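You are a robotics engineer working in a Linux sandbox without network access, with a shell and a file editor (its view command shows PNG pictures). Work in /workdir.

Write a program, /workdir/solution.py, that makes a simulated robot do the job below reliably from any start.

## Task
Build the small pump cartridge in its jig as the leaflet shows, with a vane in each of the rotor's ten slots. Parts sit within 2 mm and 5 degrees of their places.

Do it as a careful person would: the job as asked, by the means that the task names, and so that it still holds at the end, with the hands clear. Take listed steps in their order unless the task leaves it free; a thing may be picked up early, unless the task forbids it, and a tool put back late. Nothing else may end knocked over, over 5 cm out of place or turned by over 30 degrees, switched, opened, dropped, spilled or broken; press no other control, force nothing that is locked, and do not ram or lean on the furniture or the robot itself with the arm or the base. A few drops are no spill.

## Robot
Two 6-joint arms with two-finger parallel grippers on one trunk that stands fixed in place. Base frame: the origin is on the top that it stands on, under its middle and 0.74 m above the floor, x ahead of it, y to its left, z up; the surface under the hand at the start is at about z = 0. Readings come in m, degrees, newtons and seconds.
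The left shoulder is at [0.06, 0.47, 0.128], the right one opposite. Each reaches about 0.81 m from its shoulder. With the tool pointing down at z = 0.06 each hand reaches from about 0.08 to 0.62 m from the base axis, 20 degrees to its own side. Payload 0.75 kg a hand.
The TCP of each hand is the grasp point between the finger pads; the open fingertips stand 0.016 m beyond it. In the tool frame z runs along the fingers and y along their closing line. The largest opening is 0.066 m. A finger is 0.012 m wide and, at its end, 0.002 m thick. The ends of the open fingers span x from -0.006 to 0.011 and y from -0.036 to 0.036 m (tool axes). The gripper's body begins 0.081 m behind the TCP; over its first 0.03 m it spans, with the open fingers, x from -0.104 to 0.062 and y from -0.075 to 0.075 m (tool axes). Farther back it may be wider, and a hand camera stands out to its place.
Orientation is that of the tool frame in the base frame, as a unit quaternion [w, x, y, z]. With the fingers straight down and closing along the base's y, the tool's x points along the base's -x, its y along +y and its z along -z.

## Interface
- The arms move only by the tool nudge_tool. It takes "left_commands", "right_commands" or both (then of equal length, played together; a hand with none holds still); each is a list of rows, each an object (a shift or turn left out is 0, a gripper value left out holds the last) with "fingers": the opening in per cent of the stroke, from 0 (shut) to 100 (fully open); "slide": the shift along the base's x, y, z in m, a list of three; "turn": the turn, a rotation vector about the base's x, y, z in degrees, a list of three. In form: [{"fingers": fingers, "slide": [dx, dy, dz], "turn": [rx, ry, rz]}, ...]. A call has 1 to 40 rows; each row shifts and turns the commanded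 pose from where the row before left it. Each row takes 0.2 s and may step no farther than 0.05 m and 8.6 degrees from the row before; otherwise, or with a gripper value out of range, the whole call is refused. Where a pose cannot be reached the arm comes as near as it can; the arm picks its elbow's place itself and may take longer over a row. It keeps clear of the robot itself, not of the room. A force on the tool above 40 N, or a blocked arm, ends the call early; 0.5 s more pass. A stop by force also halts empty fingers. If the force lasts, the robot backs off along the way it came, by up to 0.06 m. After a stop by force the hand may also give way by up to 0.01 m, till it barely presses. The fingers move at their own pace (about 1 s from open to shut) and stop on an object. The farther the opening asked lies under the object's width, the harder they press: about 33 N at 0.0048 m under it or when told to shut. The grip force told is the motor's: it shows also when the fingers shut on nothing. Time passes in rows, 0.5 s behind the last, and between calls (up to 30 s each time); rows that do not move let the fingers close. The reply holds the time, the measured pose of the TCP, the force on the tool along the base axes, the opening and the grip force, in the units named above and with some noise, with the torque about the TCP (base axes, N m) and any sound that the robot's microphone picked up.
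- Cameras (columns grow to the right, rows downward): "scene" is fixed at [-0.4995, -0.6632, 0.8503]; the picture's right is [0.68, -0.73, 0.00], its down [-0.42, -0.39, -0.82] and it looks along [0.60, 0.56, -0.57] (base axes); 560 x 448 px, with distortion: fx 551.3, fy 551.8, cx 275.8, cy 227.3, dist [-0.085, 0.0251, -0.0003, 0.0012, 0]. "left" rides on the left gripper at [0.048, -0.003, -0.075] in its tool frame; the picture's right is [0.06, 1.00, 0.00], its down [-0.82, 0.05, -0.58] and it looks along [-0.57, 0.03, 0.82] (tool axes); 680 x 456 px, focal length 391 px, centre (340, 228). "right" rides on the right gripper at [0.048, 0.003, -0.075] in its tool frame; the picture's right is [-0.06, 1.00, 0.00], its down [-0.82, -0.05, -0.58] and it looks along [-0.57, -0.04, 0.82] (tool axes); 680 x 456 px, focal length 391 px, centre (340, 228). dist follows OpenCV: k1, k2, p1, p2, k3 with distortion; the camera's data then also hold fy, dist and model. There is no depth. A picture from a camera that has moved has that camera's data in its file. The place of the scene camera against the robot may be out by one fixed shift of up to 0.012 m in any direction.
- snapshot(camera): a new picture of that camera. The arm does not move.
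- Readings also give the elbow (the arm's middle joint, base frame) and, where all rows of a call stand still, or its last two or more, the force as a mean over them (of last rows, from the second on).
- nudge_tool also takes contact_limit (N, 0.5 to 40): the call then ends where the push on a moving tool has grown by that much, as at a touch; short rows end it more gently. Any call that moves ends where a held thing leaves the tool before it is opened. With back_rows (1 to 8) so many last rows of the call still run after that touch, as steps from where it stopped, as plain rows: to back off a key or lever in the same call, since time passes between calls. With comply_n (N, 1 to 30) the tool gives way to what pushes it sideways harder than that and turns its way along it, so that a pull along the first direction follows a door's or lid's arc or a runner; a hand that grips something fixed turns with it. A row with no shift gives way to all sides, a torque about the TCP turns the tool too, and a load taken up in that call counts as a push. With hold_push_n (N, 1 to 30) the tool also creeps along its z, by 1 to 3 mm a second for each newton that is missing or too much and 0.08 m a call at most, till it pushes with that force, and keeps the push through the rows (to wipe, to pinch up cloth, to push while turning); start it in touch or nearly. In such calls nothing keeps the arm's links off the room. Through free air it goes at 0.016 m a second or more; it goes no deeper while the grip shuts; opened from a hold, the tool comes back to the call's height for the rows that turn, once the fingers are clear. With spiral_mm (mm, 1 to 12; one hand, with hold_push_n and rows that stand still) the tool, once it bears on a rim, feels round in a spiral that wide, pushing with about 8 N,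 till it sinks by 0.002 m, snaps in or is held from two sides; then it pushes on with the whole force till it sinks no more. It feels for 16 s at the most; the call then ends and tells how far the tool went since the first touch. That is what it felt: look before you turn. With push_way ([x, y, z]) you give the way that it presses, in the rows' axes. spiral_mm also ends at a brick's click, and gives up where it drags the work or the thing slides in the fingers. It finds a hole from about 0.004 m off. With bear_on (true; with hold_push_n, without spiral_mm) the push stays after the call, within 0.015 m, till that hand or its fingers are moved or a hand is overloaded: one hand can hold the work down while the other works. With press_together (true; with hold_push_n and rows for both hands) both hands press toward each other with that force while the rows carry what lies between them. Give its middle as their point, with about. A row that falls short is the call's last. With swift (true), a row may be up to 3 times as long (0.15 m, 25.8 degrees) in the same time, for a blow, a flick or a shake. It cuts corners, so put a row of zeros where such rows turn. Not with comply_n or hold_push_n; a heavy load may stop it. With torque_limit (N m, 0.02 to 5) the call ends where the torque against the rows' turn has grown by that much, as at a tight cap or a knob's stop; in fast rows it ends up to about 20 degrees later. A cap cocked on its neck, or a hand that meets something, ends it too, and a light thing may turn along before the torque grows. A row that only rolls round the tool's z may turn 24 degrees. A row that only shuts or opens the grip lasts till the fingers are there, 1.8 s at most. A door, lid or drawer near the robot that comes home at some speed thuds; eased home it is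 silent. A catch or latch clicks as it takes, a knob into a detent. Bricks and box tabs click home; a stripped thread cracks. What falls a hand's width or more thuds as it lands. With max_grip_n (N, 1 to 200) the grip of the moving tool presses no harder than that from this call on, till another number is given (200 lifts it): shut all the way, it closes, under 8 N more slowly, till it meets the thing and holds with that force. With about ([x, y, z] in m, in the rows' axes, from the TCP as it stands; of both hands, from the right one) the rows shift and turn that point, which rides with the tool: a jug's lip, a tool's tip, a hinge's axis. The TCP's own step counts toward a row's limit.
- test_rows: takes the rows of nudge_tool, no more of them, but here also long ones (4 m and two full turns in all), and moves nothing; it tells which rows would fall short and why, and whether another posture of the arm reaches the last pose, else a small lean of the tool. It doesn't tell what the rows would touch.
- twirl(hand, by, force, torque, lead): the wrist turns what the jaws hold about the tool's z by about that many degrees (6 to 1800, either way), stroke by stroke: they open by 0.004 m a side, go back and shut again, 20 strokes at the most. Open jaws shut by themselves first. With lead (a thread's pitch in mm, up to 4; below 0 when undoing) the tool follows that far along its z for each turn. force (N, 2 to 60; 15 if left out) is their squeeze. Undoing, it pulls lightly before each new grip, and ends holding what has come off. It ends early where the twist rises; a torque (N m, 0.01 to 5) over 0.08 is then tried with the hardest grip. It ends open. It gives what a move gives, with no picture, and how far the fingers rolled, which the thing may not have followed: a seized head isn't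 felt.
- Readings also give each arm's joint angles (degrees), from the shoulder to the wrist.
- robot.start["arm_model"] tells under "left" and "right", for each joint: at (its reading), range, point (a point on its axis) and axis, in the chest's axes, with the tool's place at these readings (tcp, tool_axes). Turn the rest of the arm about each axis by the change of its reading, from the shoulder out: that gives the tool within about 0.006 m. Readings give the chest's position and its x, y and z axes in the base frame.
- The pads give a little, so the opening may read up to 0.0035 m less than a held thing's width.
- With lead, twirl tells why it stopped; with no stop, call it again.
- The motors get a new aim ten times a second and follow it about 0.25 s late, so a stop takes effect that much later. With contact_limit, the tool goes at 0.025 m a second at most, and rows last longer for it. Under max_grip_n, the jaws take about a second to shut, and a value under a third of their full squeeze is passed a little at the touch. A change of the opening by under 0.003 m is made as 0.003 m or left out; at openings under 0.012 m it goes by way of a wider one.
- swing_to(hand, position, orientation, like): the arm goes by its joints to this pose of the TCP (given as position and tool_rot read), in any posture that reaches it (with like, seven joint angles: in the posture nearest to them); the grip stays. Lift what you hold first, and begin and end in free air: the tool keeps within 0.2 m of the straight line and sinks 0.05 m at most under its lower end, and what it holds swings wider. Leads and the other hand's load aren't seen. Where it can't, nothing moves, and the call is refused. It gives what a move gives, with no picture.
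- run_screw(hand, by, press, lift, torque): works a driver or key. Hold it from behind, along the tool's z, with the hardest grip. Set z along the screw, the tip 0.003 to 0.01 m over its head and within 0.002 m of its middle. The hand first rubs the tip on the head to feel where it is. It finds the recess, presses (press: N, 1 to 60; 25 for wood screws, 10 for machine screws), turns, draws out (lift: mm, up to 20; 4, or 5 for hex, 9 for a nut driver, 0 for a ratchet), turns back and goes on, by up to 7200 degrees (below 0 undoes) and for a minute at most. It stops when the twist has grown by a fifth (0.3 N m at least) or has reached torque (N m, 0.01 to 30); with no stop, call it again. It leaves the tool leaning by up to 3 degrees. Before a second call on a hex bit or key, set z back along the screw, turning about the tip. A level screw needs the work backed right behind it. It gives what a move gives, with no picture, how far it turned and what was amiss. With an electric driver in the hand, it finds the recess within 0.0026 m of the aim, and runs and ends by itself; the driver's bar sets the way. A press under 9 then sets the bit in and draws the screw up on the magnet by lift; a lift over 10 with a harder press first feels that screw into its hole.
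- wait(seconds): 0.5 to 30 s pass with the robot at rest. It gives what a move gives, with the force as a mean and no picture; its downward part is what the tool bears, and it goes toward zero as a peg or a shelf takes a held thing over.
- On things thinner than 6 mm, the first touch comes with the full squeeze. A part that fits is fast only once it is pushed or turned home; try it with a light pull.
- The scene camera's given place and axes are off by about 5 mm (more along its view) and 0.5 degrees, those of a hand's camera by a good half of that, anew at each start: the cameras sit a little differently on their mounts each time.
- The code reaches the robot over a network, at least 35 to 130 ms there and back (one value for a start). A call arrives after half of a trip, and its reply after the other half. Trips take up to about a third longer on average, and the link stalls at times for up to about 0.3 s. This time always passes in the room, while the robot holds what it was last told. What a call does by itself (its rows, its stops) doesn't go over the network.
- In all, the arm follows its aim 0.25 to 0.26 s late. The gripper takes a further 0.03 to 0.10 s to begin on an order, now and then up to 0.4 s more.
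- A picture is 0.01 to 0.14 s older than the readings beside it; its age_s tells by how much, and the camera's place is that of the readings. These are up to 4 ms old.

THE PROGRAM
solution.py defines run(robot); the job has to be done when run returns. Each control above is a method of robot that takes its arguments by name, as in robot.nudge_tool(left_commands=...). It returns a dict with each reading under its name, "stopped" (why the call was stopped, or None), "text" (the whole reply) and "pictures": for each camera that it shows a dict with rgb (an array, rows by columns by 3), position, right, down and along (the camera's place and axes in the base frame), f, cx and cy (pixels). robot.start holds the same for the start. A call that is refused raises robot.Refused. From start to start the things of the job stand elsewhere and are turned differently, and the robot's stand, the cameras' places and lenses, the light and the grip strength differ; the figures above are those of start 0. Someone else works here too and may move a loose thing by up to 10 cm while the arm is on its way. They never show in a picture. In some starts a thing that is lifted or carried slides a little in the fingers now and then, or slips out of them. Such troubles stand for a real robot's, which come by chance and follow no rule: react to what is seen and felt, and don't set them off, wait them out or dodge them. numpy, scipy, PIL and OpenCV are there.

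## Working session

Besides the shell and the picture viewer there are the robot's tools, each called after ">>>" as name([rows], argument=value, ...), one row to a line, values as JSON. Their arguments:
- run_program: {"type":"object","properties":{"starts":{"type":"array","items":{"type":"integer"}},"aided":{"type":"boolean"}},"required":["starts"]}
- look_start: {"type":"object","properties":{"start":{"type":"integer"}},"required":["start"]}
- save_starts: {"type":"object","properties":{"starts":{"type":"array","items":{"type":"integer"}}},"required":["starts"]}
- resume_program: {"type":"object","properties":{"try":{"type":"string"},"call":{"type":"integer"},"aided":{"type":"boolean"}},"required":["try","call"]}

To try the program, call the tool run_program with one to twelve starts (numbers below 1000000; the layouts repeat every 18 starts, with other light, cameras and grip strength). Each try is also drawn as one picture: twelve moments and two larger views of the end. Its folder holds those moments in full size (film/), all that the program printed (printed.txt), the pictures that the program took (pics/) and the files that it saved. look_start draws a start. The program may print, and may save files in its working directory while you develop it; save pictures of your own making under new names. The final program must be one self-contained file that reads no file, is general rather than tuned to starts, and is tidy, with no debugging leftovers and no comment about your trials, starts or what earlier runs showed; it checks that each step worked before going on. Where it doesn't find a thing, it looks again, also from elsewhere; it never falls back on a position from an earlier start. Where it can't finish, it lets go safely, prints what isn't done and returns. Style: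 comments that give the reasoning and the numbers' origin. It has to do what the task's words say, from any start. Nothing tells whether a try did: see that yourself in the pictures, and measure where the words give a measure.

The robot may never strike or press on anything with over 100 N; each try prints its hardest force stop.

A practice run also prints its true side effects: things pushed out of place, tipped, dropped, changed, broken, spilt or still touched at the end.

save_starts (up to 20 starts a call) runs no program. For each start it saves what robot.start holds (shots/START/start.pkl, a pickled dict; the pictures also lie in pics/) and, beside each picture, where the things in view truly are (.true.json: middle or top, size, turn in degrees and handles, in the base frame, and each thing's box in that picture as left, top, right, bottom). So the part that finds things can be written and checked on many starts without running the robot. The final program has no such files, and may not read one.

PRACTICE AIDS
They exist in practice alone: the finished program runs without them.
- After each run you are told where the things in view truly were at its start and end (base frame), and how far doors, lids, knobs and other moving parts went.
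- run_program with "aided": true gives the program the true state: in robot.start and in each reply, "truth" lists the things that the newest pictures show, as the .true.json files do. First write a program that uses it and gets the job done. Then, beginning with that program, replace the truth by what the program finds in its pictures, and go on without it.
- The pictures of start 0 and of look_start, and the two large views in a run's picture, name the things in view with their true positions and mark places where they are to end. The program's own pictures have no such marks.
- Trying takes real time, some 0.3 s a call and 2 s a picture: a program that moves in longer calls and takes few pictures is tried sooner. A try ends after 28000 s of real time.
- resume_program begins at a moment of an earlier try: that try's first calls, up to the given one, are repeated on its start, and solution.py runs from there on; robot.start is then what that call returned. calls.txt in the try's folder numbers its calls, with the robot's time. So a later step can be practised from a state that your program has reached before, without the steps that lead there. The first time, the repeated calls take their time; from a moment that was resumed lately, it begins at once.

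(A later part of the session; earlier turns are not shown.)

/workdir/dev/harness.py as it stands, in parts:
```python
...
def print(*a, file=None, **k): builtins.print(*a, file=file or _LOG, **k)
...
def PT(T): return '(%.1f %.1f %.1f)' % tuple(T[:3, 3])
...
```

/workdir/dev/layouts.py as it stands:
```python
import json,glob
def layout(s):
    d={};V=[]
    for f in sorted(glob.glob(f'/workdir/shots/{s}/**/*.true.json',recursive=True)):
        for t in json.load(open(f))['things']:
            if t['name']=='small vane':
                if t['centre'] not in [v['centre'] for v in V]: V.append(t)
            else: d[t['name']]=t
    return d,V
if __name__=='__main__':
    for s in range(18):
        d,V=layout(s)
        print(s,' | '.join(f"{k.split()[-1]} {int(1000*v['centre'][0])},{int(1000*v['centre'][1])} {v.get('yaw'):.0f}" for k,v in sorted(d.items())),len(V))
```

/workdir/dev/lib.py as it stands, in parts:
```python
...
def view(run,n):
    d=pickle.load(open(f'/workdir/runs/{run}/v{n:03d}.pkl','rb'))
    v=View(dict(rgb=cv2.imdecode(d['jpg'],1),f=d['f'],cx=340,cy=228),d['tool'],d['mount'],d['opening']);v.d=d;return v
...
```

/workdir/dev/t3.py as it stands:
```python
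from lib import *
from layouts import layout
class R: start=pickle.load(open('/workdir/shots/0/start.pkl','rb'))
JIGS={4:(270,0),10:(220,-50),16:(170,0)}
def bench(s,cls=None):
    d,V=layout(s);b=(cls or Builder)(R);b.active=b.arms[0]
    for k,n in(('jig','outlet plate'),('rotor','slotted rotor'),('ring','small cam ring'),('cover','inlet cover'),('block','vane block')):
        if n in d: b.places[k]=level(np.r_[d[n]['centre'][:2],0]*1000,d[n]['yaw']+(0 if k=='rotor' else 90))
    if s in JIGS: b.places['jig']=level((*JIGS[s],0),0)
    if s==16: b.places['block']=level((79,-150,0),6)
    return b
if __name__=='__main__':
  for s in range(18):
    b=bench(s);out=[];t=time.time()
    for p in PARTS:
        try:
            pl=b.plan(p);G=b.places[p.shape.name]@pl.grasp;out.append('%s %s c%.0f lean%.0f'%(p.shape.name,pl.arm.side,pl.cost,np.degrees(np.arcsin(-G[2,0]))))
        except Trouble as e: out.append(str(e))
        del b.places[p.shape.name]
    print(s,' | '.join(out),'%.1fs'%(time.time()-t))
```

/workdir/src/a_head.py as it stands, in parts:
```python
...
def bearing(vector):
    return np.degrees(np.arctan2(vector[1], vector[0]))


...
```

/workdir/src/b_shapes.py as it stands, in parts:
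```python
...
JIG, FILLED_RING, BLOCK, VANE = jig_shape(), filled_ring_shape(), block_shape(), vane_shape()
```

>>> run_program(starts=[1,2,3,4,7,8,9,10,11,12,15,16])

```text
start 1: the program ran to its end; ended at 985 s after 583 calls; force stops 0; side effects: none; picture: runs/021_start1/film.png
truly, at the start (base frame, m): slotted rotor middle [0.461, 0.345, 0.017], turned -161.0 degrees; small cam ring middle [0.206, 0.384, 0.017], turned 45.0 degrees; inlet cover middle [0.397, 0.178, 0.014], turned 62.0 degrees; outlet plate middle [0.27, 0.05, 0.041], turned -90.0 degrees; leaflet middle [0.605, -0.026, 0.133], turned -91.0 degrees; vane block middle [0.129, -0.011, 0.008], turned -94.0 degrees
truly, at the end (base frame, m): small cam ring middle [0.27, 0.05, 0.049], turned 90.0 degrees; inlet cover middle [0.27, 0.05, 0.08], turned 90.0 degrees; outlet plate middle [0.27, 0.05, 0.041], turned -90.0 degrees; vane block middle [0.129, -0.011, 0.008], turned -95.0 degrees; leaflet middle [0.605, -0.026, 0.133], turned -91.0 degrees; box of nitrile gloves middle [0.62, -0.48, 0.033], turned -98.0 degrees

start 2: the program ran to its end; ended at 847 s after 501 calls; force stops 0; side effects: none; picture: runs/021_start2/film.png
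truly, at the start (base frame, m): slotted rotor middle [0.063, 0.178, 0.017], turned 92.0 degrees; small cam ring middle [0.438, 0.478, 0.017], turned 107.0 degrees; inlet cover middle [0.279, 0.34, 0.014], turned -89.0 degrees; small vane middle [0.29, 0.046, 0.021], turned -1.0 degrees; small vane middle [0.289, 0.016, 0.021], turned -1.0 degrees; small vane middle [0.289, -0.014, 0.021], turned -1.0 degrees; small vane middle [0.288, -0.044, 0.021], turned -1.0 degrees; small vane middle [0.287, -0.074, 0.021], turned -1.0 degrees; small vane middle [0.328, 0.045, 0.021], turned -1.0 degrees; small vane middle [0.327, 0.015, 0.021], turned -1.0 degrees; small vane middle [0.327, -0.015, 0.021], turned -1.0 degrees; small vane middle [0.326, -0.045, 0.021], turned -1.0 degrees; small vane middle [0.325, -0.075, 0.021], turned -1.0 degrees; vane block middle [0.308, -0.015, 0.008], turned -91.0 degrees; outlet plate middle [0.27, 0.15, 0.041], turned -90.0 degrees; leaflet middle [0.525, 0.127, 0.133], turned -105.0 degrees
truly, at the end (base frame, m): small cam ring middle [0.27, 0.15, 0.049], turned 90.0 degrees; inlet cover middle [0.27, 0.15, 0.08], turned -90.0 degrees; outlet plate middle [0.27, 0.15, 0.041], turned -90.0 degrees; vane block middle [0.309, -0.016, 0.008], turned -91.0 degrees; leaflet middle [0.525, 0.127, 0.133], turned -105.0 degrees; box of nitrile gloves middle [0.62, -0.38, 0.033], turned -98.0 degrees

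start 3: the program ran to its end; ended at 881 s after 517 calls; force stops 0; side effects: none; picture: runs/021_start3/film.png
truly, at the start (base frame, m): slotted rotor middle [0.201, 0.313, 0.017], turned 138.0 degrees; small cam ring middle [0.319, 0.413, 0.017], turned 97.0 degrees; inlet cover middle [0.349, 0.207, 0.014], turned 50.0 degrees; small vane middle [0.102, 0.045, 0.021], turned 21.0 degrees; small vane middle [0.113, 0.017, 0.021], turned 21.0 degrees; small vane middle [0.124, -0.011, 0.021], turned 21.0 degrees; small vane middle [0.135, -0.039, 0.021], turned 21.0 degrees; small vane middle [0.146, -0.067, 0.021], turned 21.0 degrees; small vane middle [0.138, 0.059, 0.021], turned 21.0 degrees; small vane middle [0.149, 0.031, 0.021], turned 21.0 degrees; small vane middle [0.16, 0.003, 0.021], turned 21.0 degrees; small vane middle [0.17, -0.025, 0.021], turned 21.0 degrees; small vane middle [0.181, -0.053, 0.021], turned 21.0 degrees; vane block middle [0.142, -0.004, 0.008], turned -69.0 degrees; outlet plate middle [0.22, 0.15, 0.041], turned -90.0 degrees; leaflet middle [0.544, 0.085, 0.133], turned -93.0 degrees
truly, at the end (base frame, m): small cam ring middle [0.22, 0.15, 0.049], turned 90.0 degrees; inlet cover middle [0.22, 0.15, 0.08], turned 90.0 degrees; outlet plate middle [0.22, 0.15, 0.041], turned -90.0 degrees; vane block middle [0.14, 0.005, 0.008], turned -69.0 degrees; leaflet middle [0.544, 0.085, 0.133], turned -93.0 degrees; box of nitrile gloves middle [0.57, -0.38, 0.033], turned -98.0 degrees

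start 4: the program ran to its end; ended at 421 s after 226 calls; force stops 26, the hardest at 40 N; side effects: none; picture: runs/021_start4/film.png
truly, at the start (base frame, m): slotted rotor middle [0.412, -0.072, 0.017], turned -142.0 degrees; small cam ring middle [0.237, 0.174, 0.017], turned 100.0 degrees; inlet cover middle [0.396, 0.193, 0.014], turned -159.0 degrees; small vane middle [0.153, -0.16, 0.021], turned 28.0 degrees; small vane middle [0.167, -0.186, 0.021], turned 28.0 degrees; small vane middle [0.181, -0.213, 0.021], turned 28.0 degrees; small vane middle [0.195, -0.239, 0.021], turned 28.0 degrees; small vane middle [0.187, -0.142, 0.021], turned 28.0 degrees; small vane middle [0.201, -0.168, 0.021], turned 28.0 degrees; small vane middle [0.215, -0.195, 0.021], turned 28.0 degrees; small vane middle [0.229, -0.221, 0.021], turned 28.0 degrees; small vane middle [0.243, -0.248, 0.021], turned 28.0 degrees; lid middle [0.62, 0.56, 0.153], turned -80.0 degrees; penetrating oil can middle [0.62, 0.56, 0.081], turned -80.0 degrees; vane block middle [0.198, -0.204, 0.008], turned -62.0 degrees; leaflet middle [0.589, -0.092, 0.133], turned -90.0 degrees
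truly, at the end (base frame, m): slotted rotor middle [0.371, -0.01, 0.017], turned -154.0 degrees; small cam ring middle [0.237, 0.174, 0.017], turned 100.0 degrees; inlet cover middle [0.396, 0.193, 0.014], turned -159.0 degrees; small vane middle [0.153, -0.16, 0.021], turned 28.0 degrees; small vane middle [0.167, -0.186, 0.021], turned 28.0 degrees; small vane middle [0.181, -0.213, 0.021], turned 28.0 degrees; small vane middle [0.195, -0.239, 0.021], turned 28.0 degrees; small vane middle [0.187, -0.142, 0.021], turned 28.0 degrees; small vane middle [0.201, -0.168, 0.021], turned 28.0 degrees; small vane middle [0.215, -0.195, 0.021], turned 28.0 degrees; small vane middle [0.229, -0.221, 0.021], turned 28.0 degrees; small vane middle [0.243, -0.248, 0.021], turned 28.0 degrees; outlet plate middle [0.27, 0.0, 0.041], turned -87.0 degrees; vane block middle [0.198, -0.204, 0.008], turned -62.0 degrees; leaflet middle [0.589, -0.092, 0.133], turned -90.0 degrees; lid middle [0.62, 0.56, 0.153], turned -80.0 degrees

start 7: the program ran to its end; ended at 813 s after 515 calls; force stops 0; side effects: none; picture: runs/021_start7/film.png
truly, at the start (base frame, m): slotted rotor middle [0.146, 0.233, 0.017], turned 161.0 degrees; small cam ring middle [0.365, 0.338, 0.017], turned 65.0 degrees; inlet cover middle [0.388, 0.067, 0.014], turned 162.0 degrees; small vane middle [0.148, 0.102, 0.021], turned -25.0 degrees; small vane middle [0.135, 0.075, 0.021], turned -25.0 degrees; small vane middle [0.122, 0.047, 0.021], turned -25.0 degrees; small vane middle [0.11, 0.02, 0.021], turned -25.0 degrees; small vane middle [0.097, -0.007, 0.021], turned -25.0 degrees; small vane middle [0.182, 0.086, 0.021], turned -25.0 degrees; small vane middle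 [0.17, 0.059, 0.021], turned -25.0 degrees; small vane middle [0.157, 0.031, 0.021], turned -25.0 degrees; small vane middle [0.144, 0.004, 0.021], turned -25.0 degrees; small vane middle [0.132, -0.023, 0.021], turned -25.0 degrees; outlet plate middle [0.27, 0.15, 0.041], turned -90.0 degrees; vane block middle [0.14, 0.039, 0.008], turned -115.0 degrees; leaflet middle [0.56, 0.144, 0.133], turned -90.0 degrees
truly, at the end (base frame, m): small cam ring middle [0.27, 0.15, 0.049], turned -90.0 degrees; inlet cover middle [0.27, 0.15, 0.08], turned 90.0 degrees; outlet plate middle [0.27, 0.15, 0.041], turned -90.0 degrees; vane block middle [0.137, 0.033, 0.008], turned -115.0 degrees; leaflet middle [0.56, 0.144, 0.133], turned -90.0 degrees; box of nitrile gloves middle [0.62, -0.38, 0.033], turned -98.0 degrees

start 8: the program ran to its end; ended at 317 s after 248 calls; force stops 0; side effects: none; picture: runs/021_start8/film.png
truly, at the start (base frame, m): slotted rotor middle [0.301, 0.16, 0.017], turned -8.0 degrees; small cam ring middle [0.135, 0.329, 0.017], turned -84.0 degrees; inlet cover middle [0.41, 0.244, 0.014], turned -157.0 degrees; small vane middle [0.175, -0.076, 0.021], turned -32.0 degrees; small vane middle [0.159, -0.102, 0.021], turned -32.0 degrees; small vane middle [0.144, -0.127, 0.021], turned -32.0 degrees; small vane middle [0.112, -0.178, 0.021], turned -32.0 degrees; small vane middle [0.192, -0.121, 0.021], turned -32.0 degrees; small vane middle [0.176, -0.147, 0.021], turned -32.0 degrees; small vane middle [0.16, -0.173, 0.021], turned -32.0 degrees; small vane middle [0.145, -0.198, 0.021], turned -32.0 degrees; outlet plate middle [0.27, 0.05, 0.041], turned -90.0 degrees; box of nitrile gloves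 middle [0.62, -0.48, 0.033], turned -98.0 degrees; vane block middle [0.16, -0.137, 0.008], turned -122.0 degrees; leaflet middle [0.534, -0.099, 0.133], turned -103.0 degrees
truly, at the end (base frame, m): slotted rotor middle [0.27, 0.05, 0.049], turned -18.0 degrees; small cam ring middle [0.135, 0.329, 0.017], turned -84.0 degrees; inlet cover middle [0.41, 0.244, 0.014], turned -157.0 degrees; small vane middle [0.175, -0.076, 0.021], turned -32.0 degrees; small vane middle [0.159, -0.102, 0.021], turned -32.0 degrees; small vane middle [0.144, -0.127, 0.021], turned -32.0 degrees; small vane middle [0.112, -0.178, 0.021], turned -32.0 degrees; small vane middle [0.192, -0.121, 0.021], turned -32.0 degrees; small vane middle [0.176, -0.147, 0.021], turned -32.0 degrees; small vane middle [0.16, -0.173, 0.021], turned -32.0 degrees; small vane middle [0.145, -0.198, 0.021], turned -32.0 degrees; vane block middle [0.16, -0.137, 0.008], turned -122.0 degrees; outlet plate middle [0.27, 0.05, 0.041], turned -90.0 degrees; leaflet middle [0.534, -0.099, 0.133], turned -103.0 degrees; box of nitrile gloves middle [0.62, -0.48, 0.033], turned -98.0 degrees

start 9: the program ran to its end; ended at 880 s after 539 calls; force stops 0; side effects: none; picture: runs/021_start9/film.png
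truly, at the start (base frame, m): slotted rotor middle [0.401, 0.178, 0.017], turned 77.0 degrees; small cam ring middle [0.341, 0.398, 0.017], turned -104.0 degrees; inlet cover middle [0.102, 0.22, 0.014], turned -139.0 degrees; small vane middle [0.285, -0.112, 0.021], turned 21.0 degrees; small vane middle [0.296, -0.14, 0.021], turned 21.0 degrees; outlet plate middle [0.27, 0.15, 0.041], turned -90.0 degrees; vane block middle [0.257, -0.091, 0.008], turned -69.0 degrees; leaflet middle [0.599, 0.046, 0.133], turned -88.0 degrees; box of nitrile gloves middle [0.62, -0.38, 0.033], turned -98.0 degrees
truly, at the end (base frame, m): small cam ring middle [0.27, 0.15, 0.049], turned -89.0 degrees; inlet cover middle [0.27, 0.15, 0.08], turned -89.0 degrees; outlet plate middle [0.27, 0.15, 0.041], turned -89.0 degrees; vane block middle [0.257, -0.094, 0.008], turned -68.0 degrees; leaflet middle [0.599, 0.046, 0.133], turned -88.0 degrees; box of nitrile gloves middle [0.62, -0.38, 0.033], turned -98.0 degrees

start 10: the program ran to its end; ended at 1299 s after 783 calls; force stops 4, the hardest at 40 N; side effects: none; picture: runs/021_start10/film.png
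truly, at the start (base frame, m): slotted rotor middle [0.317, -0.075, 0.017], turned -81.0 degrees; small cam ring middle [0.065, 0.143, 0.017], turned -80.0 degrees; inlet cover middle [0.348, 0.115, 0.014], turned 25.0 degrees; small vane middle [0.11, -0.166, 0.021], turned -20.0 degrees; small vane middle [0.09, -0.222, 0.021], turned -20.0 degrees; small vane middle [0.08, -0.251, 0.021], turned -20.0 degrees; small vane middle [0.146, -0.179, 0.021], turned -20.0 degrees; small vane middle [0.136, -0.207, 0.021], turned -20.0 degrees; small vane middle [0.126, -0.235, 0.021], turned -20.0 degrees; small vane middle [0.116, -0.263, 0.021], turned -20.0 degrees; lid middle [0.57, 0.51, 0.153], turned -80.0 degrees; penetrating oil can middle [0.57, 0.51, 0.081], turned -80.0 degrees; leaflet middle [0.515, -0.229, 0.133], turned -85.0 degrees; vane block middle [0.108, -0.229, 0.008], turned -110.0 degrees
truly, at the end (base frame, m): slotted rotor middle [0.22, -0.05, 0.049], turned -92.0 degrees; small cam ring middle [0.226, -0.011, 0.061], turned -86.0 degrees; inlet cover middle [0.348, 0.115, 0.014], turned 25.0 degrees; small vane middle [0.11, -0.166, 0.021], turned -20.0 degrees; small vane middle [0.1, -0.194, 0.021], turned -20.0 degrees; small vane middle [0.09, -0.222, 0.021], turned -20.0 degrees; small vane middle [0.08, -0.251, 0.021], turned -20.0 degrees; small vane middle [0.07, -0.279, 0.021], turned -20.0 degrees; small vane middle [0.146, -0.179, 0.021], turned -20.0 degrees; small vane middle [0.136, -0.207, 0.021], turned -20.0 degrees; small vane middle [0.126, -0.235, 0.021], turned -20.0 degrees; small vane middle [0.116, -0.263, 0.021], turned -20.0 degrees; small vane middle [0.106, -0.292, 0.021], turned -20.0 degrees; outlet plate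 middle [0.22, -0.05, 0.041], turned -89.0 degrees; vane block middle [0.108, -0.229, 0.008], turned -110.0 degrees; leaflet middle [0.515, -0.229, 0.133], turned -85.0 degrees

start 11: the program ran to its end; ended at 899 s after 539 calls; force stops 0; side effects: none; picture: runs/021_start11/film.png
truly, at the start (base frame, m): slotted rotor middle [0.195, 0.345, 0.017], turned -82.0 degrees; small cam ring middle [0.302, 0.509, 0.017], turned 72.0 degrees; inlet cover middle [0.417, 0.143, 0.014], turned 173.0 degrees; small vane middle [0.219, 0.046, 0.021], turned -3.0 degrees; small vane middle [0.218, 0.016, 0.021], turned -3.0 degrees; small vane middle [0.216, -0.014, 0.021], turned -3.0 degrees; small vane middle [0.214, -0.044, 0.021], turned -3.0 degrees; small vane middle [0.213, -0.073, 0.021], turned -3.0 degrees; small vane middle [0.257, 0.044, 0.021], turned -3.0 degrees; small vane middle [0.256, 0.014, 0.021], turned -3.0 degrees; small vane middle [0.254, -0.016, 0.021], turned -3.0 degrees; small vane middle [0.252, -0.046, 0.021], turned -3.0 degrees; small vane middle [0.251, -0.076, 0.021], turned -3.0 degrees; vane block middle [0.235, -0.015, 0.008], turned -93.0 degrees; outlet plate middle [0.27, 0.15, 0.041], turned -90.0 degrees; leaflet middle [0.586, 0.065, 0.133], turned -89.0 degrees
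truly, at the end (base frame, m): small cam ring middle [0.27, 0.15, 0.049], turned -91.0 degrees; inlet cover middle [0.27, 0.15, 0.08], turned -91.0 degrees; outlet plate middle [0.27, 0.15, 0.041], turned -91.0 degrees; vane block middle [0.234, -0.021, 0.008], turned -92.0 degrees; leaflet middle [0.586, 0.065, 0.133], turned -89.0 degrees; box of nitrile gloves middle [0.62, -0.38, 0.033], turned -98.0 degrees

start 12: the program ran to its end; ended at 861 s after 542 calls; force stops 0; side effects: none; picture: runs/021_start12/film.png
truly, at the start (base frame, m): slotted rotor middle [0.263, 0.272, 0.017], turned 156.0 degrees; small cam ring middle [0.093, 0.148, 0.017], turned 167.0 degrees; inlet cover middle [0.387, 0.082, 0.014], turned -99.0 degrees; small vane middle [0.257, -0.024, 0.021], turned -31.0 degrees; small vane middle [0.241, -0.05, 0.021], turned -31.0 degrees; small vane middle [0.226, -0.076, 0.021], turned -31.0 degrees; small vane middle [0.21, -0.101, 0.021], turned -31.0 degrees; small vane middle [0.194, -0.127, 0.021], turned -31.0 degrees; small vane middle [0.289, -0.044, 0.021], turned -31.0 degrees; small vane middle [0.274, -0.07, 0.021], turned -31.0 degrees; small vane middle [0.258, -0.095, 0.021], turned -31.0 degrees; small vane middle [0.242, -0.121, 0.021], turned -31.0 degrees; small vane middle [0.227, -0.147, 0.021], turned -31.0 degrees; vane block middle [0.242, -0.086, 0.008], turned -121.0 degrees; outlet plate middle [0.27, 0.15, 0.041], turned -90.0 degrees; leaflet middle [0.584, 0.142, 0.133], turned -84.0 degrees
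truly, at the end (base frame, m): small cam ring middle [0.27, 0.15, 0.049], turned 90.0 degrees; inlet cover middle [0.27, 0.15, 0.08], turned 90.0 degrees; outlet plate middle [0.27, 0.15, 0.041], turned -90.0 degrees; vane block middle [0.238, -0.092, 0.008], turned -121.0 degrees; leaflet middle [0.584, 0.142, 0.133], turned -84.0 degrees; box of nitrile gloves middle [0.62, -0.38, 0.033], turned -98.0 degrees

start 15: the program ran to its end; ended at 879 s after 543 calls; force stops 0; side effects: none; picture: runs/021_start15/film.png
truly, at the start (base frame, m): slotted rotor middle [0.128, 0.049, 0.017], turned 19.0 degrees; small cam ring middle [0.226, 0.189, 0.017], turned 147.0 degrees; inlet cover middle [0.414, 0.302, 0.014], turned -167.0 degrees; small vane middle [0.335, -0.133, 0.021], turned 19.0 degrees; small vane middle [0.345, -0.161, 0.021], turned 19.0 degrees; small vane middle [0.355, -0.189, 0.021], turned 19.0 degrees; small vane middle [0.351, -0.063, 0.021], turned 19.0 degrees; small vane middle [0.361, -0.092, 0.021], turned 19.0 degrees; small vane middle [0.371, -0.12, 0.021], turned 19.0 degrees; small vane middle [0.381, -0.148, 0.021], turned 19.0 degrees; small vane middle [0.391, -0.177, 0.021], turned 19.0 degrees; outlet plate middle [0.27, 0.05, 0.041], turned -90.0 degrees; vane block middle [0.353, -0.126, 0.008], turned -71.0 degrees; leaflet middle [0.548, -0.064, 0.133], turned -91.0 degrees; box of nitrile gloves middle [0.62, -0.48, 0.033], turned -98.0 degrees
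truly, at the end (base frame, m): slotted rotor middle [0.27, 0.05, 0.049], turned -111.0 degrees; small cam ring middle [0.27, 0.05, 0.049], turned 91.0 degrees; inlet cover middle [0.414, 0.302, 0.014], turned -167.0 degrees; small vane middle [0.28, 0.076, 0.049], turned 66.0 degrees; small vane middle [0.293, 0.065, 0.049], turned 31.0 degrees; small vane middle [0.294, 0.023, 0.068], turned 14.0 degrees; small vane middle [0.277, 0.024, 0.049], turned 106.0 degrees; small vane middle [0.26, 0.016, 0.071], turned 73.0 degrees; small vane middle [0.263, 0.076, 0.049], turned -75.0 degrees; small vane middle [0.297, 0.049, 0.049], turned 175.0 degrees; vane block middle [0.354, -0.129, 0.008], turned -70.0 degrees; outlet plate middle [0.27, 0.05, 0.041], turned -89.0 degrees; leaflet middle [0.548, -0.064, 0.133], turned -91.0 degrees; lid middle [0.62, 0.61, 0.153], turned -80.0 degrees

start 16: the program ran to its end; ended at 170 s after 95 calls; force stops 8, the hardest at 40 N; side effects: none; picture: runs/021_start16/film.png
truly, at the start (base frame, m): slotted rotor middle [0.309, 0.013, 0.017], turned 10.0 degrees; small cam ring middle [0.293, 0.378, 0.017], turned -160.0 degrees; inlet cover middle [0.26, 0.134, 0.014], turned -101.0 degrees; small vane middle [0.054, -0.092, 0.021], turned 6.0 degrees; small vane middle [0.057, -0.122, 0.021], turned 6.0 degrees; small vane middle [0.06, -0.152, 0.021], turned 6.0 degrees; small vane middle [0.064, -0.182, 0.021], turned 6.0 degrees; small vane middle [0.067, -0.211, 0.021], turned 6.0 degrees; small vane middle [0.092, -0.088, 0.021], turned 6.0 degrees; small vane middle [0.095, -0.118, 0.021], turned 6.0 degrees; small vane middle [0.098, -0.148, 0.021], turned 6.0 degrees; small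 vane middle [0.101, -0.178, 0.021], turned 6.0 degrees; small vane middle [0.104, -0.207, 0.021], turned 6.0 degrees; lid middle [0.52, 0.56, 0.153], turned -80.0 degrees; penetrating oil can middle [0.52, 0.56, 0.081], turned -80.0 degrees; box of nitrile gloves middle [0.52, -0.53, 0.033], turned -98.0 degrees
truly, at the end (base frame, m): slotted rotor middle [0.257, 0.047, 0.017], turned 47.0 degrees; small cam ring middle [0.293, 0.378, 0.017], turned -160.0 degrees; inlet cover middle [0.26, 0.134, 0.014], turned -101.0 degrees; small vane middle [0.054, -0.092, 0.021], turned 6.0 degrees; small vane middle [0.057, -0.122, 0.021], turned 6.0 degrees; small vane middle [0.06, -0.152, 0.021], turned 6.0 degrees; small vane middle [0.064, -0.182, 0.021], turned 6.0 degrees; small vane middle [0.067, -0.211, 0.021], turned 6.0 degrees; small vane middle [0.092, -0.088, 0.021], turned 6.0 degrees; small vane middle [0.095, -0.118, 0.021], turned 6.0 degrees; small vane middle [0.098, -0.148, 0.021], turned 6.0 degrees; small vane middle [0.101, -0.178, 0.021], turned 6.0 degrees; small vane middle [0.104, -0.207, 0.021], turned 6.0 degrees; outlet plate middle [0.17, 0.0, 0.041], turned -90.0 degrees; leaflet middle [0.484, -0.061, 0.133], turned -90.0 degrees; vane block middle [0.079, -0.15, 0.008], turned -84.0 degrees
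```

```bash
cd /workdir; cat > dev/sum.sh <<'EOF'
#!/bin/sh
for d in /workdir/runs/$1_start*; do echo "== $(basename $d) $(grep -c '!!' $d/log.txt) stops, $(grep -c '^VANE' $d/log.txt) picks, $(grep -c '  entry' $d/log.txt) entries"; grep -h '^The \|^A vane\|DONE\|Trouble\|Slip\|Error\|Stopped\|STATION' $d/log.txt | grep -v 'raise ' | cut -c1-150 | uniq -c | cut -c6-; done
EOF
chmod +x dev/sum.sh; dev/sum.sh 021; for s in 4 16; do grep '!!' runs/021_start$s/log.txt | head -4 | sed 's/(the readings are from after the stop); the commanded pose is now the measured one//' | cut -c1-220; done
```

```text
== 021_start1 0 stops, 10 picks, 17 entries
 1 STATION 38.15518403923325 right -110 1
 1 DONE time 984.7 21.656247137
== 021_start10 7 stops, 0 picks, 3 entries
 1 The rotor: it slipped out of the fingers.
 1 The ring: it does not sit in the fingers as it should.
 1 The ring: it slipped out of the fingers.
 4 The ring: cannot find the ring.
 1 <run_path>.Trouble: the ring could not be built in
== 021_start11 0 stops, 10 picks, 13 entries
 1 STATION 39.05515324273697 right -110 1
 1 STATION 28.36324684684552 left 110 1
 1 DONE time 898.8 27.935272156
== 021_start12 0 stops, 10 picks, 13 entries
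 1 The rotor: it is no longer where it was.
 1 STATION 33.43275393380662 right -100 1
 1 DONE time 860.8 28.429245991
== 021_start15 0 stops, 8 picks, 17 entries
 1 STATION 22.77122045798911 right -110 1
 1 <run_path>.Trouble: it does not sit in the fingers as it should
== 021_start16 8 stops, 0 picks, 0 entries
 1 The rotor: the right arm does not get there: stopped in row 4 (right hand): the force on the tool passed its limit at 40 N (the readings are from afte
 1 <run_path>.Trouble: the right arm does not get there: stopped in row 4 (right hand): the force on the tool passed its limit at 40 N (the readings are 
 1 <run_path>.Trouble: the right arm does not get there: stopped in row 5 (right hand): the force on the tool passed its limit at 40 N (the readings are 
== 021_start2 2 stops, 10 picks, 13 entries
 1 STATION 26.158966340625756 left 90 -1
 1 DONE time 846.7 24.822281576
== 021_start3 0 stops, 10 picks, 13 entries
 1 STATION 28.133145195206215 left 90 1
 1 DONE time 880.7 20.532034568
== 021_start4 26 stops, 0 picks, 0 entries
 1 The rotor: it is no longer where it was.
 1 The rotor: the right arm does not get there: stopped in row 4 (right hand): the force on the tool passed its limit at 40 N (the readings are from afte
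 1 The rotor: the right arm does not get there: stopped in row 9 (right hand): the force on the tool passed its limit at 40 N (the readings are from afte
 1 The rotor: the right arm does not get there: stopped in row 8 (right hand): the force on the tool passed its limit at 40 N (the readings are from afte
 1 The rotor: the right arm does not get there: stopped in row 15 (right hand): the force on the tool passed its limit at 40 N (the readings are from aft
 1 The rotor: the right arm does not get there: stopped in row 7 (right hand): the force on the tool passed its limit at 40 N (the readings are from afte
 1 <run_path>.Trouble: the rotor could not be built in
== 021_start7 0 stops, 10 picks, 13 entries
 1 STATION 33.53970789837742 right -100 1
 1 DONE time 812.7 24.459052907
== 021_start8 73 stops, 0 picks, 1 entries
 6 The ring: the fingers do not get down beside it.
 1 <run_path>.Trouble: the ring could not be built in
== 021_start9 3 stops, 10 picks, 13 entries
 1 STATION 33.43736693026727 right -100 1
 1 DONE time 880.3 24.776332453
 !! t145.4 right stopped in row 3 (right hand): the force on the tool passed its limit at 40 N  {} (367.1 3.2 55.9)
 !! t146.6 right stopped in row 4 (right hand): the force on the tool passed its limit at 40 N  {} (363.3 -0.9 49.3)
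 !! t147.9 right stopped in row 4 (right hand): the force on the tool passed its limit at 40 N  {} (357.9 -6.3 40.1)
 !! t149.2 right stopped in row 4 (right hand): the force on the tool passed its limit at 40 N  {} (355.9 -7.9 37.2)
 !! t144.0 right stopped in row 24 (right hand): the force on the tool passed its limit at 40 N  {} (207.5 65.5 105.7)
 !! t145.1 right stopped in row 3 (right hand): the force on the tool passed its limit at 40 N  {} (205.4 59.1 65.9)
 !! t146.3 right stopped in row 3 (right hand): the force on the tool passed its limit at 40 N  {} (205.0 55.5 55.3)
 !! t147.5 right stopped in row 4 (right hand): the force on the tool passed its limit at 40 N  {} (204.9 54.3 55.8)
```

```bash
cd /workdir; for s in 4 16; do echo == $s; sed 's/(the readings are from after the stop); the commanded pose is now the measured one//' runs/021_start$s/log.txt | head -22 | cut -c1-200; done; grep -n -B6 -A3 ' t14[45]\.' runs/021_start16/moves.txt | cut -c1-150 | head -20
```

```text
== 4
 v0 fit fingers (5.2 -0.8 -2.6 y0.1 t0.1) sc 0.97 n114
 v0 fit fingers (-1.1 -2.0 0.9 y0.1 t0.3) sc 0.93 n114
{'mast': '(0.0 0.0 0.0 y0.0 t0.0)', 'jig': '(265.0 2.1 3.1 y-2.8 t0.0)', 'ring': '(241.2 176.0 0.4 y6.8 t0.0)', 'cover': '(393.4 188.3 0.3 y-71.3 t0.0)', 'rotor': '(400.7 -69.1 -4.2 y-0.9 t0.0)', 'blo
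 v12 find jig (268.5 7.7 0.2 y2.0 t1.0) sc 0.82 n433
 v13 find jig (267.4 2.3 -0.3 y2.1 t0.8) sc 0.89 n412
 v14 find jig (265.7 2.7 0.5 y-0.1 t0.2) sc 0.82 n384
 v15 find jig (263.7 -0.4 1.9 y0.0 t0.3) sc 0.86 n424
 v16 find jig (264.2 0.4 1.9 y0.2 t0.3) sc 0.87 n404
 v17 find rotor (404.6 -70.2 2.3 y1.2 t0.7) sc 0.74 n289
PLAN rotor 22.482954637623383 right 378.0 lean 0.0
 v18 find rotor (399.1 -66.6 2.5 y-4.2 t0.0) sc 0.04 n290
The rotor: it is no longer where it was.
 v19 find rotor (382.1 10.3 2.3 y5.8 t0.5) sc 0.72 n178
PLAN rotor 18.464166320268973 right 378.0 lean 10.000000000000028
 v20 find rotor (382.7 10.1 2.6 y6.3 t0.5) sc 0.62 n282
at grasp [-1.28 -0.5  -0.23  0.15  0.18  0.06]
 !! t145.4 right stopped in row 3 (right hand): the force on the tool passed its limit at 40 N  {} (367.1 3.2 55.9)
 !! t146.6 right stopped in row 4 (right hand): the force on the tool passed its limit at 40 N  {} (363.3 -0.9 49.3)
 !! t147.9 right stopped in row 4 (right hand): the force on the tool passed its limit at 40 N  {} (357.9 -6.3 40.1)
 !! t149.2 right stopped in row 4 (right hand): the force on the tool passed its limit at 40 N  {} (355.9 -7.9 37.2)
The rotor: the right arm does not get there: stopped in row 4 (right hand): the force on the tool passed its limit at 40 N .
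  sink 1.2 1.2 (373.8 8.3 33.8) [11.6 20.2 -8.3]
== 16
 v0 fit fingers (-3.1 -1.3 -0.6 y0.0 t0.2) sc 0.96 n114
 v0 fit fingers (0.0 2.0 3.3 y-0.4 t0.1) sc 0.94 n114
{'mast': '(0.0 0.0 0.0 y0.0 t0.0)', 'rotor': '(303.2 5.3 -0.6 y8.1 t0.0)', 'cover': '(257.5 128.2 -0.5 y-13.2 t0.0)', 'ring': '(295.1 371.9 -1.6 y-71.9 t0.0)', 'jig': '(164.0 -3.7 6.7 y-1.4 t0.0)', 'b
 v13 find jig (176.2 16.5 7.2 y-5.5 t2.5) sc 0.83 n398
 v14 find jig (161.6 9.2 -2.0 y-5.6 t0.9) sc 0.85 n397
 v15 find jig (158.3 0.9 5.7 y0.6 t0.3) sc 0.89 n421
 v16 find jig (159.2 0.4 4.4 y0.8 t0.2) sc 0.83 n385
 v17 find jig (157.7 1.2 4.1 y0.5 t0.4) sc 0.88 n392
 v18 find rotor (297.0 13.4 2.0 y10.6 t0.7) sc 0.72 n287
PLAN rotor 19.767045505777205 right 90.0 lean 17.99999999999997
 v19 find rotor (297.3 14.3 1.7 y10.1 t0.1) sc 0.67 n261
at grasp [-0.98 -0.36 -3.44  0.02  0.07  0.05]
 !! t144.0 right stopped in row 24 (right hand): the force on the tool passed its limit at 40 N  {} (207.5 65.5 105.7)
 !! t145.1 right stopped in row 3 (right hand): the force on the tool passed its limit at 40 N  {} (205.4 59.1 65.9)
 !! t146.3 right stopped in row 3 (right hand): the force on the tool passed its limit at 40 N  {} (205.0 55.5 55.3)
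 !! t147.5 right stopped in row 4 (right hand): the force on the tool passed its limit at 40 N  {} (204.9 54.3 55.8)
The rotor: the right arm does not get there: stopped in row 4 (right hand): the force on the tool passed its limit at 40 N .
 !! t149.7 right stopped in row 8 (right hand): the force on the tool passed its limit at 40 N  {} (237.0 42.8 38.4)
 !! t152.4 right stopped in row 11 (right hand): the force on the tool passed its limit at 40 N  {} (246.4 47.0 82.5)
 !! t153.8 right stopped in row 4 (right hand): the force on the tool passed its limit at 40 N  {} (247.0 45.7 51.2)
 !! t155.2 right stopped in row 5 (right hand): the force on the tool passed its limit at 40 N  {} (249.8 44.5 34.0)
Traceback (most recent call last):
55-55 t130.9 r (298.1 8.1 30.4) F[ 1. -0.  2.] w66.0 g0 sent 2 [-0.1 -0.6 -1.7 -0.3 -0.2 -0.4]  
56-56 t132.1 r (295.8 8.7 28.2) F[ 3.  6. -0.] w66.0 g0 sent 2 [-0.9  1.6  4.4  0.9  0.1  0.6]  
57-57 t133.9 r (296.2 8.0 28.3) F[ 1.  1. -0.] w61.6 g34 sent 0  op0.0 
58-58 t134.7 r (296.2 8.0 28.3) F[0. 0. 1.] w61.6 g33 sent 0   
59-59 t137.3 r (294.9 5.2 56.7) F[  1.   3. -13.] w61.6 g33 sent 9 [ 1.9  2.9 54.5  0.7 -0.5 -0.1]  
60-60 t138.1 r (295.0 5.4 57.1) F[  2.   3. -12.] w61.6 g33 sent 0   
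61:61 t144.0 r (207.5 65.5 105.7) F[-3. -5. -7.] w61.6 g32 sent 23 [-97.   55.   68.9  -1.4  -0.2  80.3]  
62:62 t145.1 r (205.4 59.1 65.9) F[ -8. -17.  -8.] w61.6 g32 sent 2 [-7.4 -7.3 24.5  3.6 -5.4  0.8]  
63-63 t146.3 r (205.0 55.5 55.3) F[ -7. -17.  -5.] w61.6 g33 sent 3 [-5.5 -0.7 65.   7.  -5.   0.7]  
64-64 t147.5 r (204.9 54.3 55.8) F[ -7. -16.  -5.] w61.6 g33 sent 3 [-5.3  3.  75.7  7.8 -4.6  1.2]  
65-65 t149.7 r (237.0 42.8 38.4) F[ -5. -14.  -5.] w61.6 g33 sent 21 [ 93.  -48.4   2.9   8.7  -8.8 -78.2]  
```

View /workdir/runs/021_start16/film.png

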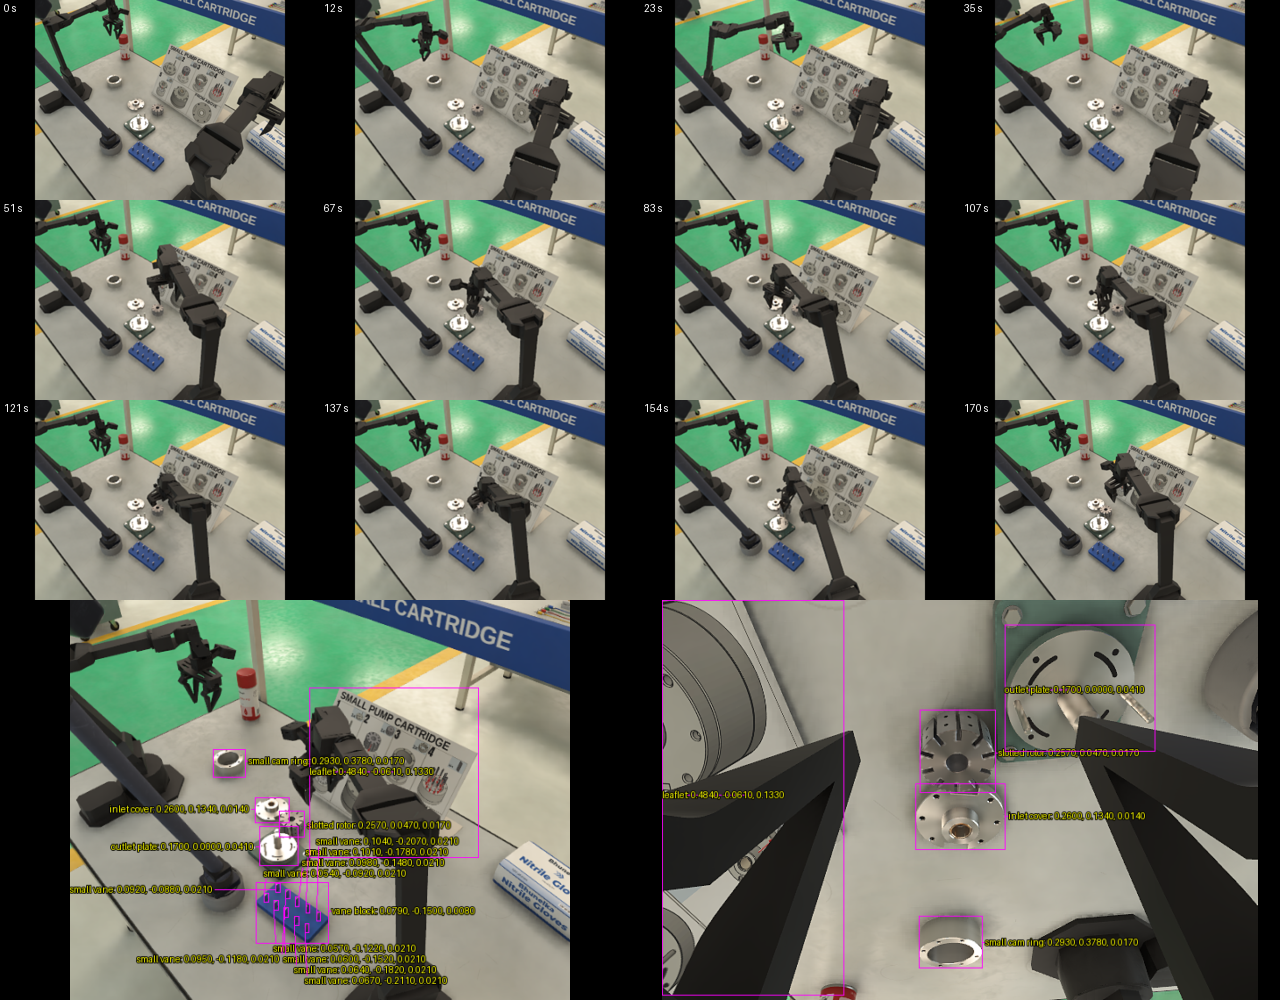

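```bash
cd /workdir; F='s/(the readings are from after the stop); the commanded pose is now the measured one//'; echo == 10; sed "$F" runs/021_start10/log.txt | sed -n '9,75p' | cut -c1-170 | grep -v 'find ring.* sc 0.[0-3]'; echo == 8; sed "$F" runs/021_start8/log.txt | sed -n '/PLAN ring/,$p' | head -8 | cut -c1-260; grep -h '!!' runs/021_start2/log.txt runs/021_start9/log.txt | cut -c1-200
```

```text
== 10
 v19 find rotor (324.6 -68.8 2.0 y-8.3 t0.4) sc 0.72 n277
PLAN rotor 3.3783648493142193 right 378.0 lean 0.0
 v20 find rotor (324.8 -69.3 2.3 y-8.5 t0.4) sc 0.68 n237
at grasp [-0.89 -1.01 -0.03 -0.35  0.37 -0.  ]
 !! t124.3 right stopped in row 4 (right hand): the held thing left the tool; the commanded pose is now the measured one {} (320.3 -65.9 156.2)
The rotor: it slipped out of the fingers.
 v22 find rotor (324.4 -67.3 2.1 y-3.7 t0.3) sc 0.72 n290
PLAN rotor 3.4500727880025455 right 378.0 lean 0.0
 v23 find rotor (324.7 -67.4 2.3 y-3.7 t0.3) sc 0.68 n235
at grasp [ 0.01  1.45  1.47 -0.14 -0.29 -0.04]
 v25 fit rotor (232.0 31.3 115.9 y19.0 t3.2) sc 0.62 n254
held [ 0.18  1.18 -1.39  0.26 -1.    0.9 ]
 v25 fit jig (227.3 -44.6 0.6 y0.5 t0.5) sc 0.77 n162
 v26 fit rotor (227.4 -45.4 81.2 y18.7 t0.9) sc 0.68 n256
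held [ 0.03 -0.03 -0.13 -0.04 -0.33  0.18]
  entry [-0.31 -0.69 -0.86 -0.45  0.46  0.31]
  feel [0. 0.] [ 0.36  0.03 -4.95 -0.08  0.05 -0.44] [ 0.7  1.  -3.8]
  sink 37.1 37.1 (224.1 -44.9 100.6) [ 0.7  1.  -3.8]
  sink 25.3 23.1 (224.1 -45.3 88.8) [ 0.8 -1.  -1.8]
  sink 13.0 11.3 (224.2 -45.5 76.5) [ 0.6 -0.2 -2.3]
  sink 2.3 -1.0 (224.1 -45.5 65.8) [1.5 2.9 6.7]
  sink 2.1 -3.3 (224.1 -45.5 65.6) [ 1.2  0.3 10.6]
  sink 2.0 -5.4 (224.1 -45.5 65.6) [ 0.1 -1.4 14.3]
 v27 find rotor (226.7 -44.3 32.8 y16.6 t0.2) sc 0.73 n287
SEATED rotor (-0.6 0.3 32.2 y16.1 t0.2) 0.725697632767202
 v27 fit jig (227.1 -45.1 1.3 y0.6 t0.8) sc 0.74 n533
 v28 find jig (233.7 -65.3 2.8 y2.7 t4.3) sc 0.77 n509
 v29 find jig (200.8 -62.1 0.4 y2.8 t0.9) sc 0.68 n540
 v30 find jig (203.3 -57.3 -1.4 y-1.5 t0.9) sc 0.61 n514
 v31 find jig (201.6 -55.0 -0.3 y-1.3 t0.4) sc 0.69 n517
 v32 find jig (200.8 -53.9 -0.8 y-1.7 t0.4) sc 0.69 n369
 v33 find ring (49.4 140.0 0.3 y7.9 t0.2) sc 0.61 n303
PLAN ring 35.20185007748997 left 0 lean 32.0
 v34 find ring (48.2 136.3 0.8 y7.6 t0.1) sc 0.69 n159
at grasp [-0.41 -0.62 -0.62 -0.04 -0.11  0.09]
 v36 fit ring (239.9 -39.0 99.6 y-1.8 t3.4) sc 0.67 n135
held [-2.35  0.73 -1.91  1.7   2.7  -1.02]
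 v36 fit jig (201.1 -55.1 -0.4 y-1.8 t0.3) sc 0.63 n73
 !! t282.6 left stopped in row 6 (left hand): the force on the tool passed its limit at 40 N  {} (216.1 -9.4 102.5)
 v37 fit ring (210.5 -51.5 62.3 y-2.3 t5.6) sc 0.57 n135
held [-4.4  -0.97  0.72 -2.15  5.77 -2.42]
 v37 fit jig (201.8 -56.0 -1.0 y-1.6 t0.6) sc 0.57 n112
 !! t296.4 left stopped in row 5 (left hand): the arm was blocked; the commanded pose is now the measured one {} (213.1 -15.7 100.4)
  entry [ 10.92   2.19 -11.85  -0.02  -0.36   1.18]
  feel [0. 0.] [10.65  3.25 -8.22  0.55 -0.33  1.47] [  0.5  12.  -10.2]
  sink 20.2 20.2 (212.2 -14.8 104.3) [  0.5  12.  -10.2]
  sink 16.9 6.2 (212.5 -17.5 100.9) [10.3 -7.9  8.2]
  sink 16.7 2.9 (212.8 -17.6 100.8) [10.  -5.6 10.3]
 v38 fit ring (259.9 -20.1 103.0 y-2.1 t9.3) sc 0.32 n143
 v38 fit ring (266.8 -21.0 107.3 y-1.1 t3.2) sc 0.20 n123
 v38 fit ring (259.1 -20.3 103.0 y-3.6 t14.0) sc 0.65 n136
held [-1.34  1.61 -2.6   3.8   5.59  0.52]
 v38 fit jig (201.7 -54.6 0.6 y-1.0 t0.2) sc 0.58 n309
 !! t311.9 left stopped in row 5 (left hand): the force on the tool passed its limit at 40 N  {} (250.9 8.3 96.2)
 v39 fit ring (222.1 -45.5 53.7 y3.2 t2.6) sc 0.14 n132
 v39 fit ring (230.1 -46.5 54.3 y2.7 t10.8) sc 0.08 n131
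 v39 fit ring (220.0 -45.9 53.5 y3.3 t6.5) sc 0.15 n122
 v39 fit ring (234.1 -49.4 51.6 y4.2 t18.0) sc 0.07 n126
 v39 fit ring (205.7 -51.1 50.8 y2.9 t21.9) sc 0.17 n160
 v39 fit ring (224.2 -47.1 50.4 y2.1 t2.8) sc 0.12 n134
 v39 fit ring (228.8 -49.0 45.7 y5.3 t10.8) sc 0.06 n152
 v39 fit ring (216.9 -46.9 51.5 y1.6 t13.9) sc 0.28 n126
 v39 fit ring (234.2 -48.3 46.8 y4.4 t18.1) sc 0.06 n158
 v39 fit ring (213.6 -46.5 53.4 y1.7 t20.1) sc 0.41 n124
 v39 fit ring (225.3 -49.8 39.7 y5.5 t3.9) sc 0.21 n151
 v39 fit ring (229.5 -49.2 41.4 y4.4 t10.1) sc 0.09 n158
 v39 fit ring (217.7 -48.2 46.5 y2.7 t10.2) sc 0.25 n129
== 8
PLAN ring 14.34650553943713 left 360 lean 0.0
 !! t194.5 left row 9 (row 9: the arm would meet the robot's body; short by 0.012 m and 0.0 degrees) {} (106.9 364.8 109.8)
 !! t195.2 left row 1 (row 1: the arm would meet the robot's body; short by 0.008 m and 0.0 degrees) {} (106.8 364.4 105.1)
 !! t196.0 left row 1 (row 1: the arm would meet the robot's body; short by 0.009 m and 0.0 degrees) {} (107.2 364.4 103.2)
 v30 find ring (135.5 332.0 1.8 y6.6 t0.1) sc 0.74 n182
 !! t197.7 left row 1 (row 1: the arm would meet the robot's body; short by 0.004 m and 1.0 degrees) {} (107.2 364.6 102.9)
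 !! t198.4 left row 1 (row 1: the arm would meet the robot's body; short by 0.004 m and 1.0 degrees) {} (107.1 364.7 102.8)
 !! t199.2 left row 1 (row 1: the arm would meet the robot's body; short by 0.004 m and 1.0 degrees) {} (107.1 364.8 102.6)
 !! t675.1 left row 32 (row 32: the arm is stretched; short by 0.005 m and 3.0 degrees) {} (285.1 -65.0 153.7)
 !! t693.3 left row 4 (row 4: the arm is stretched; short by 0.01 m and 0.0 degrees) {} (299.0 -78.5 158.7)
 !! t376.8 right row 13 (row 13: the arm is stretched; short by 0.006 m and 3.0 degrees) {} (280.9 28.0 162.7)
 !! t378.9 right row 8 (row 8: joint 5 at its end (1 is at the shoulder); short by 0.006 m and 3.0 degrees) {} (285.3 -35.1 141.7)
 !! t781.1 right row 3 (row 3: joint 5 at its end (1 is at the shoulder); short by 0.005 m and 0.0 degrees) {} (257.4 -22.4 147.2)
```

```bash
cd /workdir/dev; python3 - <<'EOF'
from t3 import *
b=bench(0,Assembler)
for run,n in (('021_start16',19),('021_start16',20),('021_start4',20),('021_start4',21),('021_start8',23),('021_start8',24)):
    v=view(run,n);print(run,n,v.d['side'],PT(v.tool),v.d['angles'],'yaw',bearing(-v.tool[:3,0]),'lean',np.degrees(np.arcsin(-v.tool[2,0])))
print(b.arms[1].chain.limits.T, b.arms[1].chain.points)
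EOF
grep -B3 -A3 't145.4' ../runs/021_start4/moves.txt | cut -c1-150
```

```text
021_start16 19 right (296.5 7.7 74.6) [ 61.   28.1  80.7   8.2  52.3 157.3] yaw -94.30185135642874 lean -17.1121241843676
021_start16 20 right (295.0 5.4 57.1) [ 61.1  29.6  81.7   8.2  51.3 157.4] yaw -94.72152297235108 lean -15.887567097495996
021_start4 20 right (376.1 8.2 84.6) [  59.3   44.9   48.9   -8.7   79.1 -127.4] yaw -174.20756523954748 lean -9.957688148067822
021_start4 21 right (375.4 10.0 67.0) [  59.4   47.3   47.6   -8.5   79.6 -128.3] yaw -173.18818963040155 lean -8.980326630061237
021_start8 23 left (369.4 240.7 261.9) [ 35.3  15.3  64.1   6.1 113.5   8.5] yaw -29.452052998252885 lean -14.351924279598895
021_start8 24 left (229.3 156.5 263.6) [ 61.4   5.7  76.5   3.9 106.    3. ] yaw -60.20405272210942 lean -9.347509074775251
[[-175.  -104.    35.  -175.  -105.  -175. ]
 [  77.5   70.   178.   175.   126.   175. ]] [[  59.8 -470.    79.9]
 [  59.8 -470.   127.9]
 [ 107.8 -413.8  424.7]
 [ 233.9 -266.4  473.7]
 [ 296.9 -192.7  498.2]
 [ 295.9 -193.5  393.5]]
62 t140.6 r (376.3 9.8 32.6) F[1. 1. 6.] w61.5 g33 sent 0   
63 t143.2 r (375.4 10.0 66.7) F[  3.   5. -10.] w61.5 g33 sent 9 [ 1.9  3.3 61.4  1.3 -0.8 -0. ]  
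64 t144.0 r (375.4 10.0 67.0) F[ 3.  5. -8.] w61.5 g33 sent 0   
65 t145.4 r (367.1 3.2 55.9) F[-6. -9. -7.] w61.5 g33 sent 3 [-17.4 -11.4  66.    1.4  -0.7  11.7]  
66 t146.6 r (363.3 -0.9 49.3) F[-2. -4. -5.] w61.5 g33 sent 3 [-9.1 -4.6 77.3  4.1 -2.6  6.7]  
67 t147.9 r (357.9 -6.3 40.1) F[-2. -3. -4.] w61.5 g33 sent 4 [-5.3 -0.5 84.   5.7 -3.5  3.2]  
68 t149.2 r (355.9 -7.9 37.2) F[5. 7. 2.] w61.6 g33 sent 4 [ 0.1  4.9 93.3  7.5 -4.3  1.5]  
```

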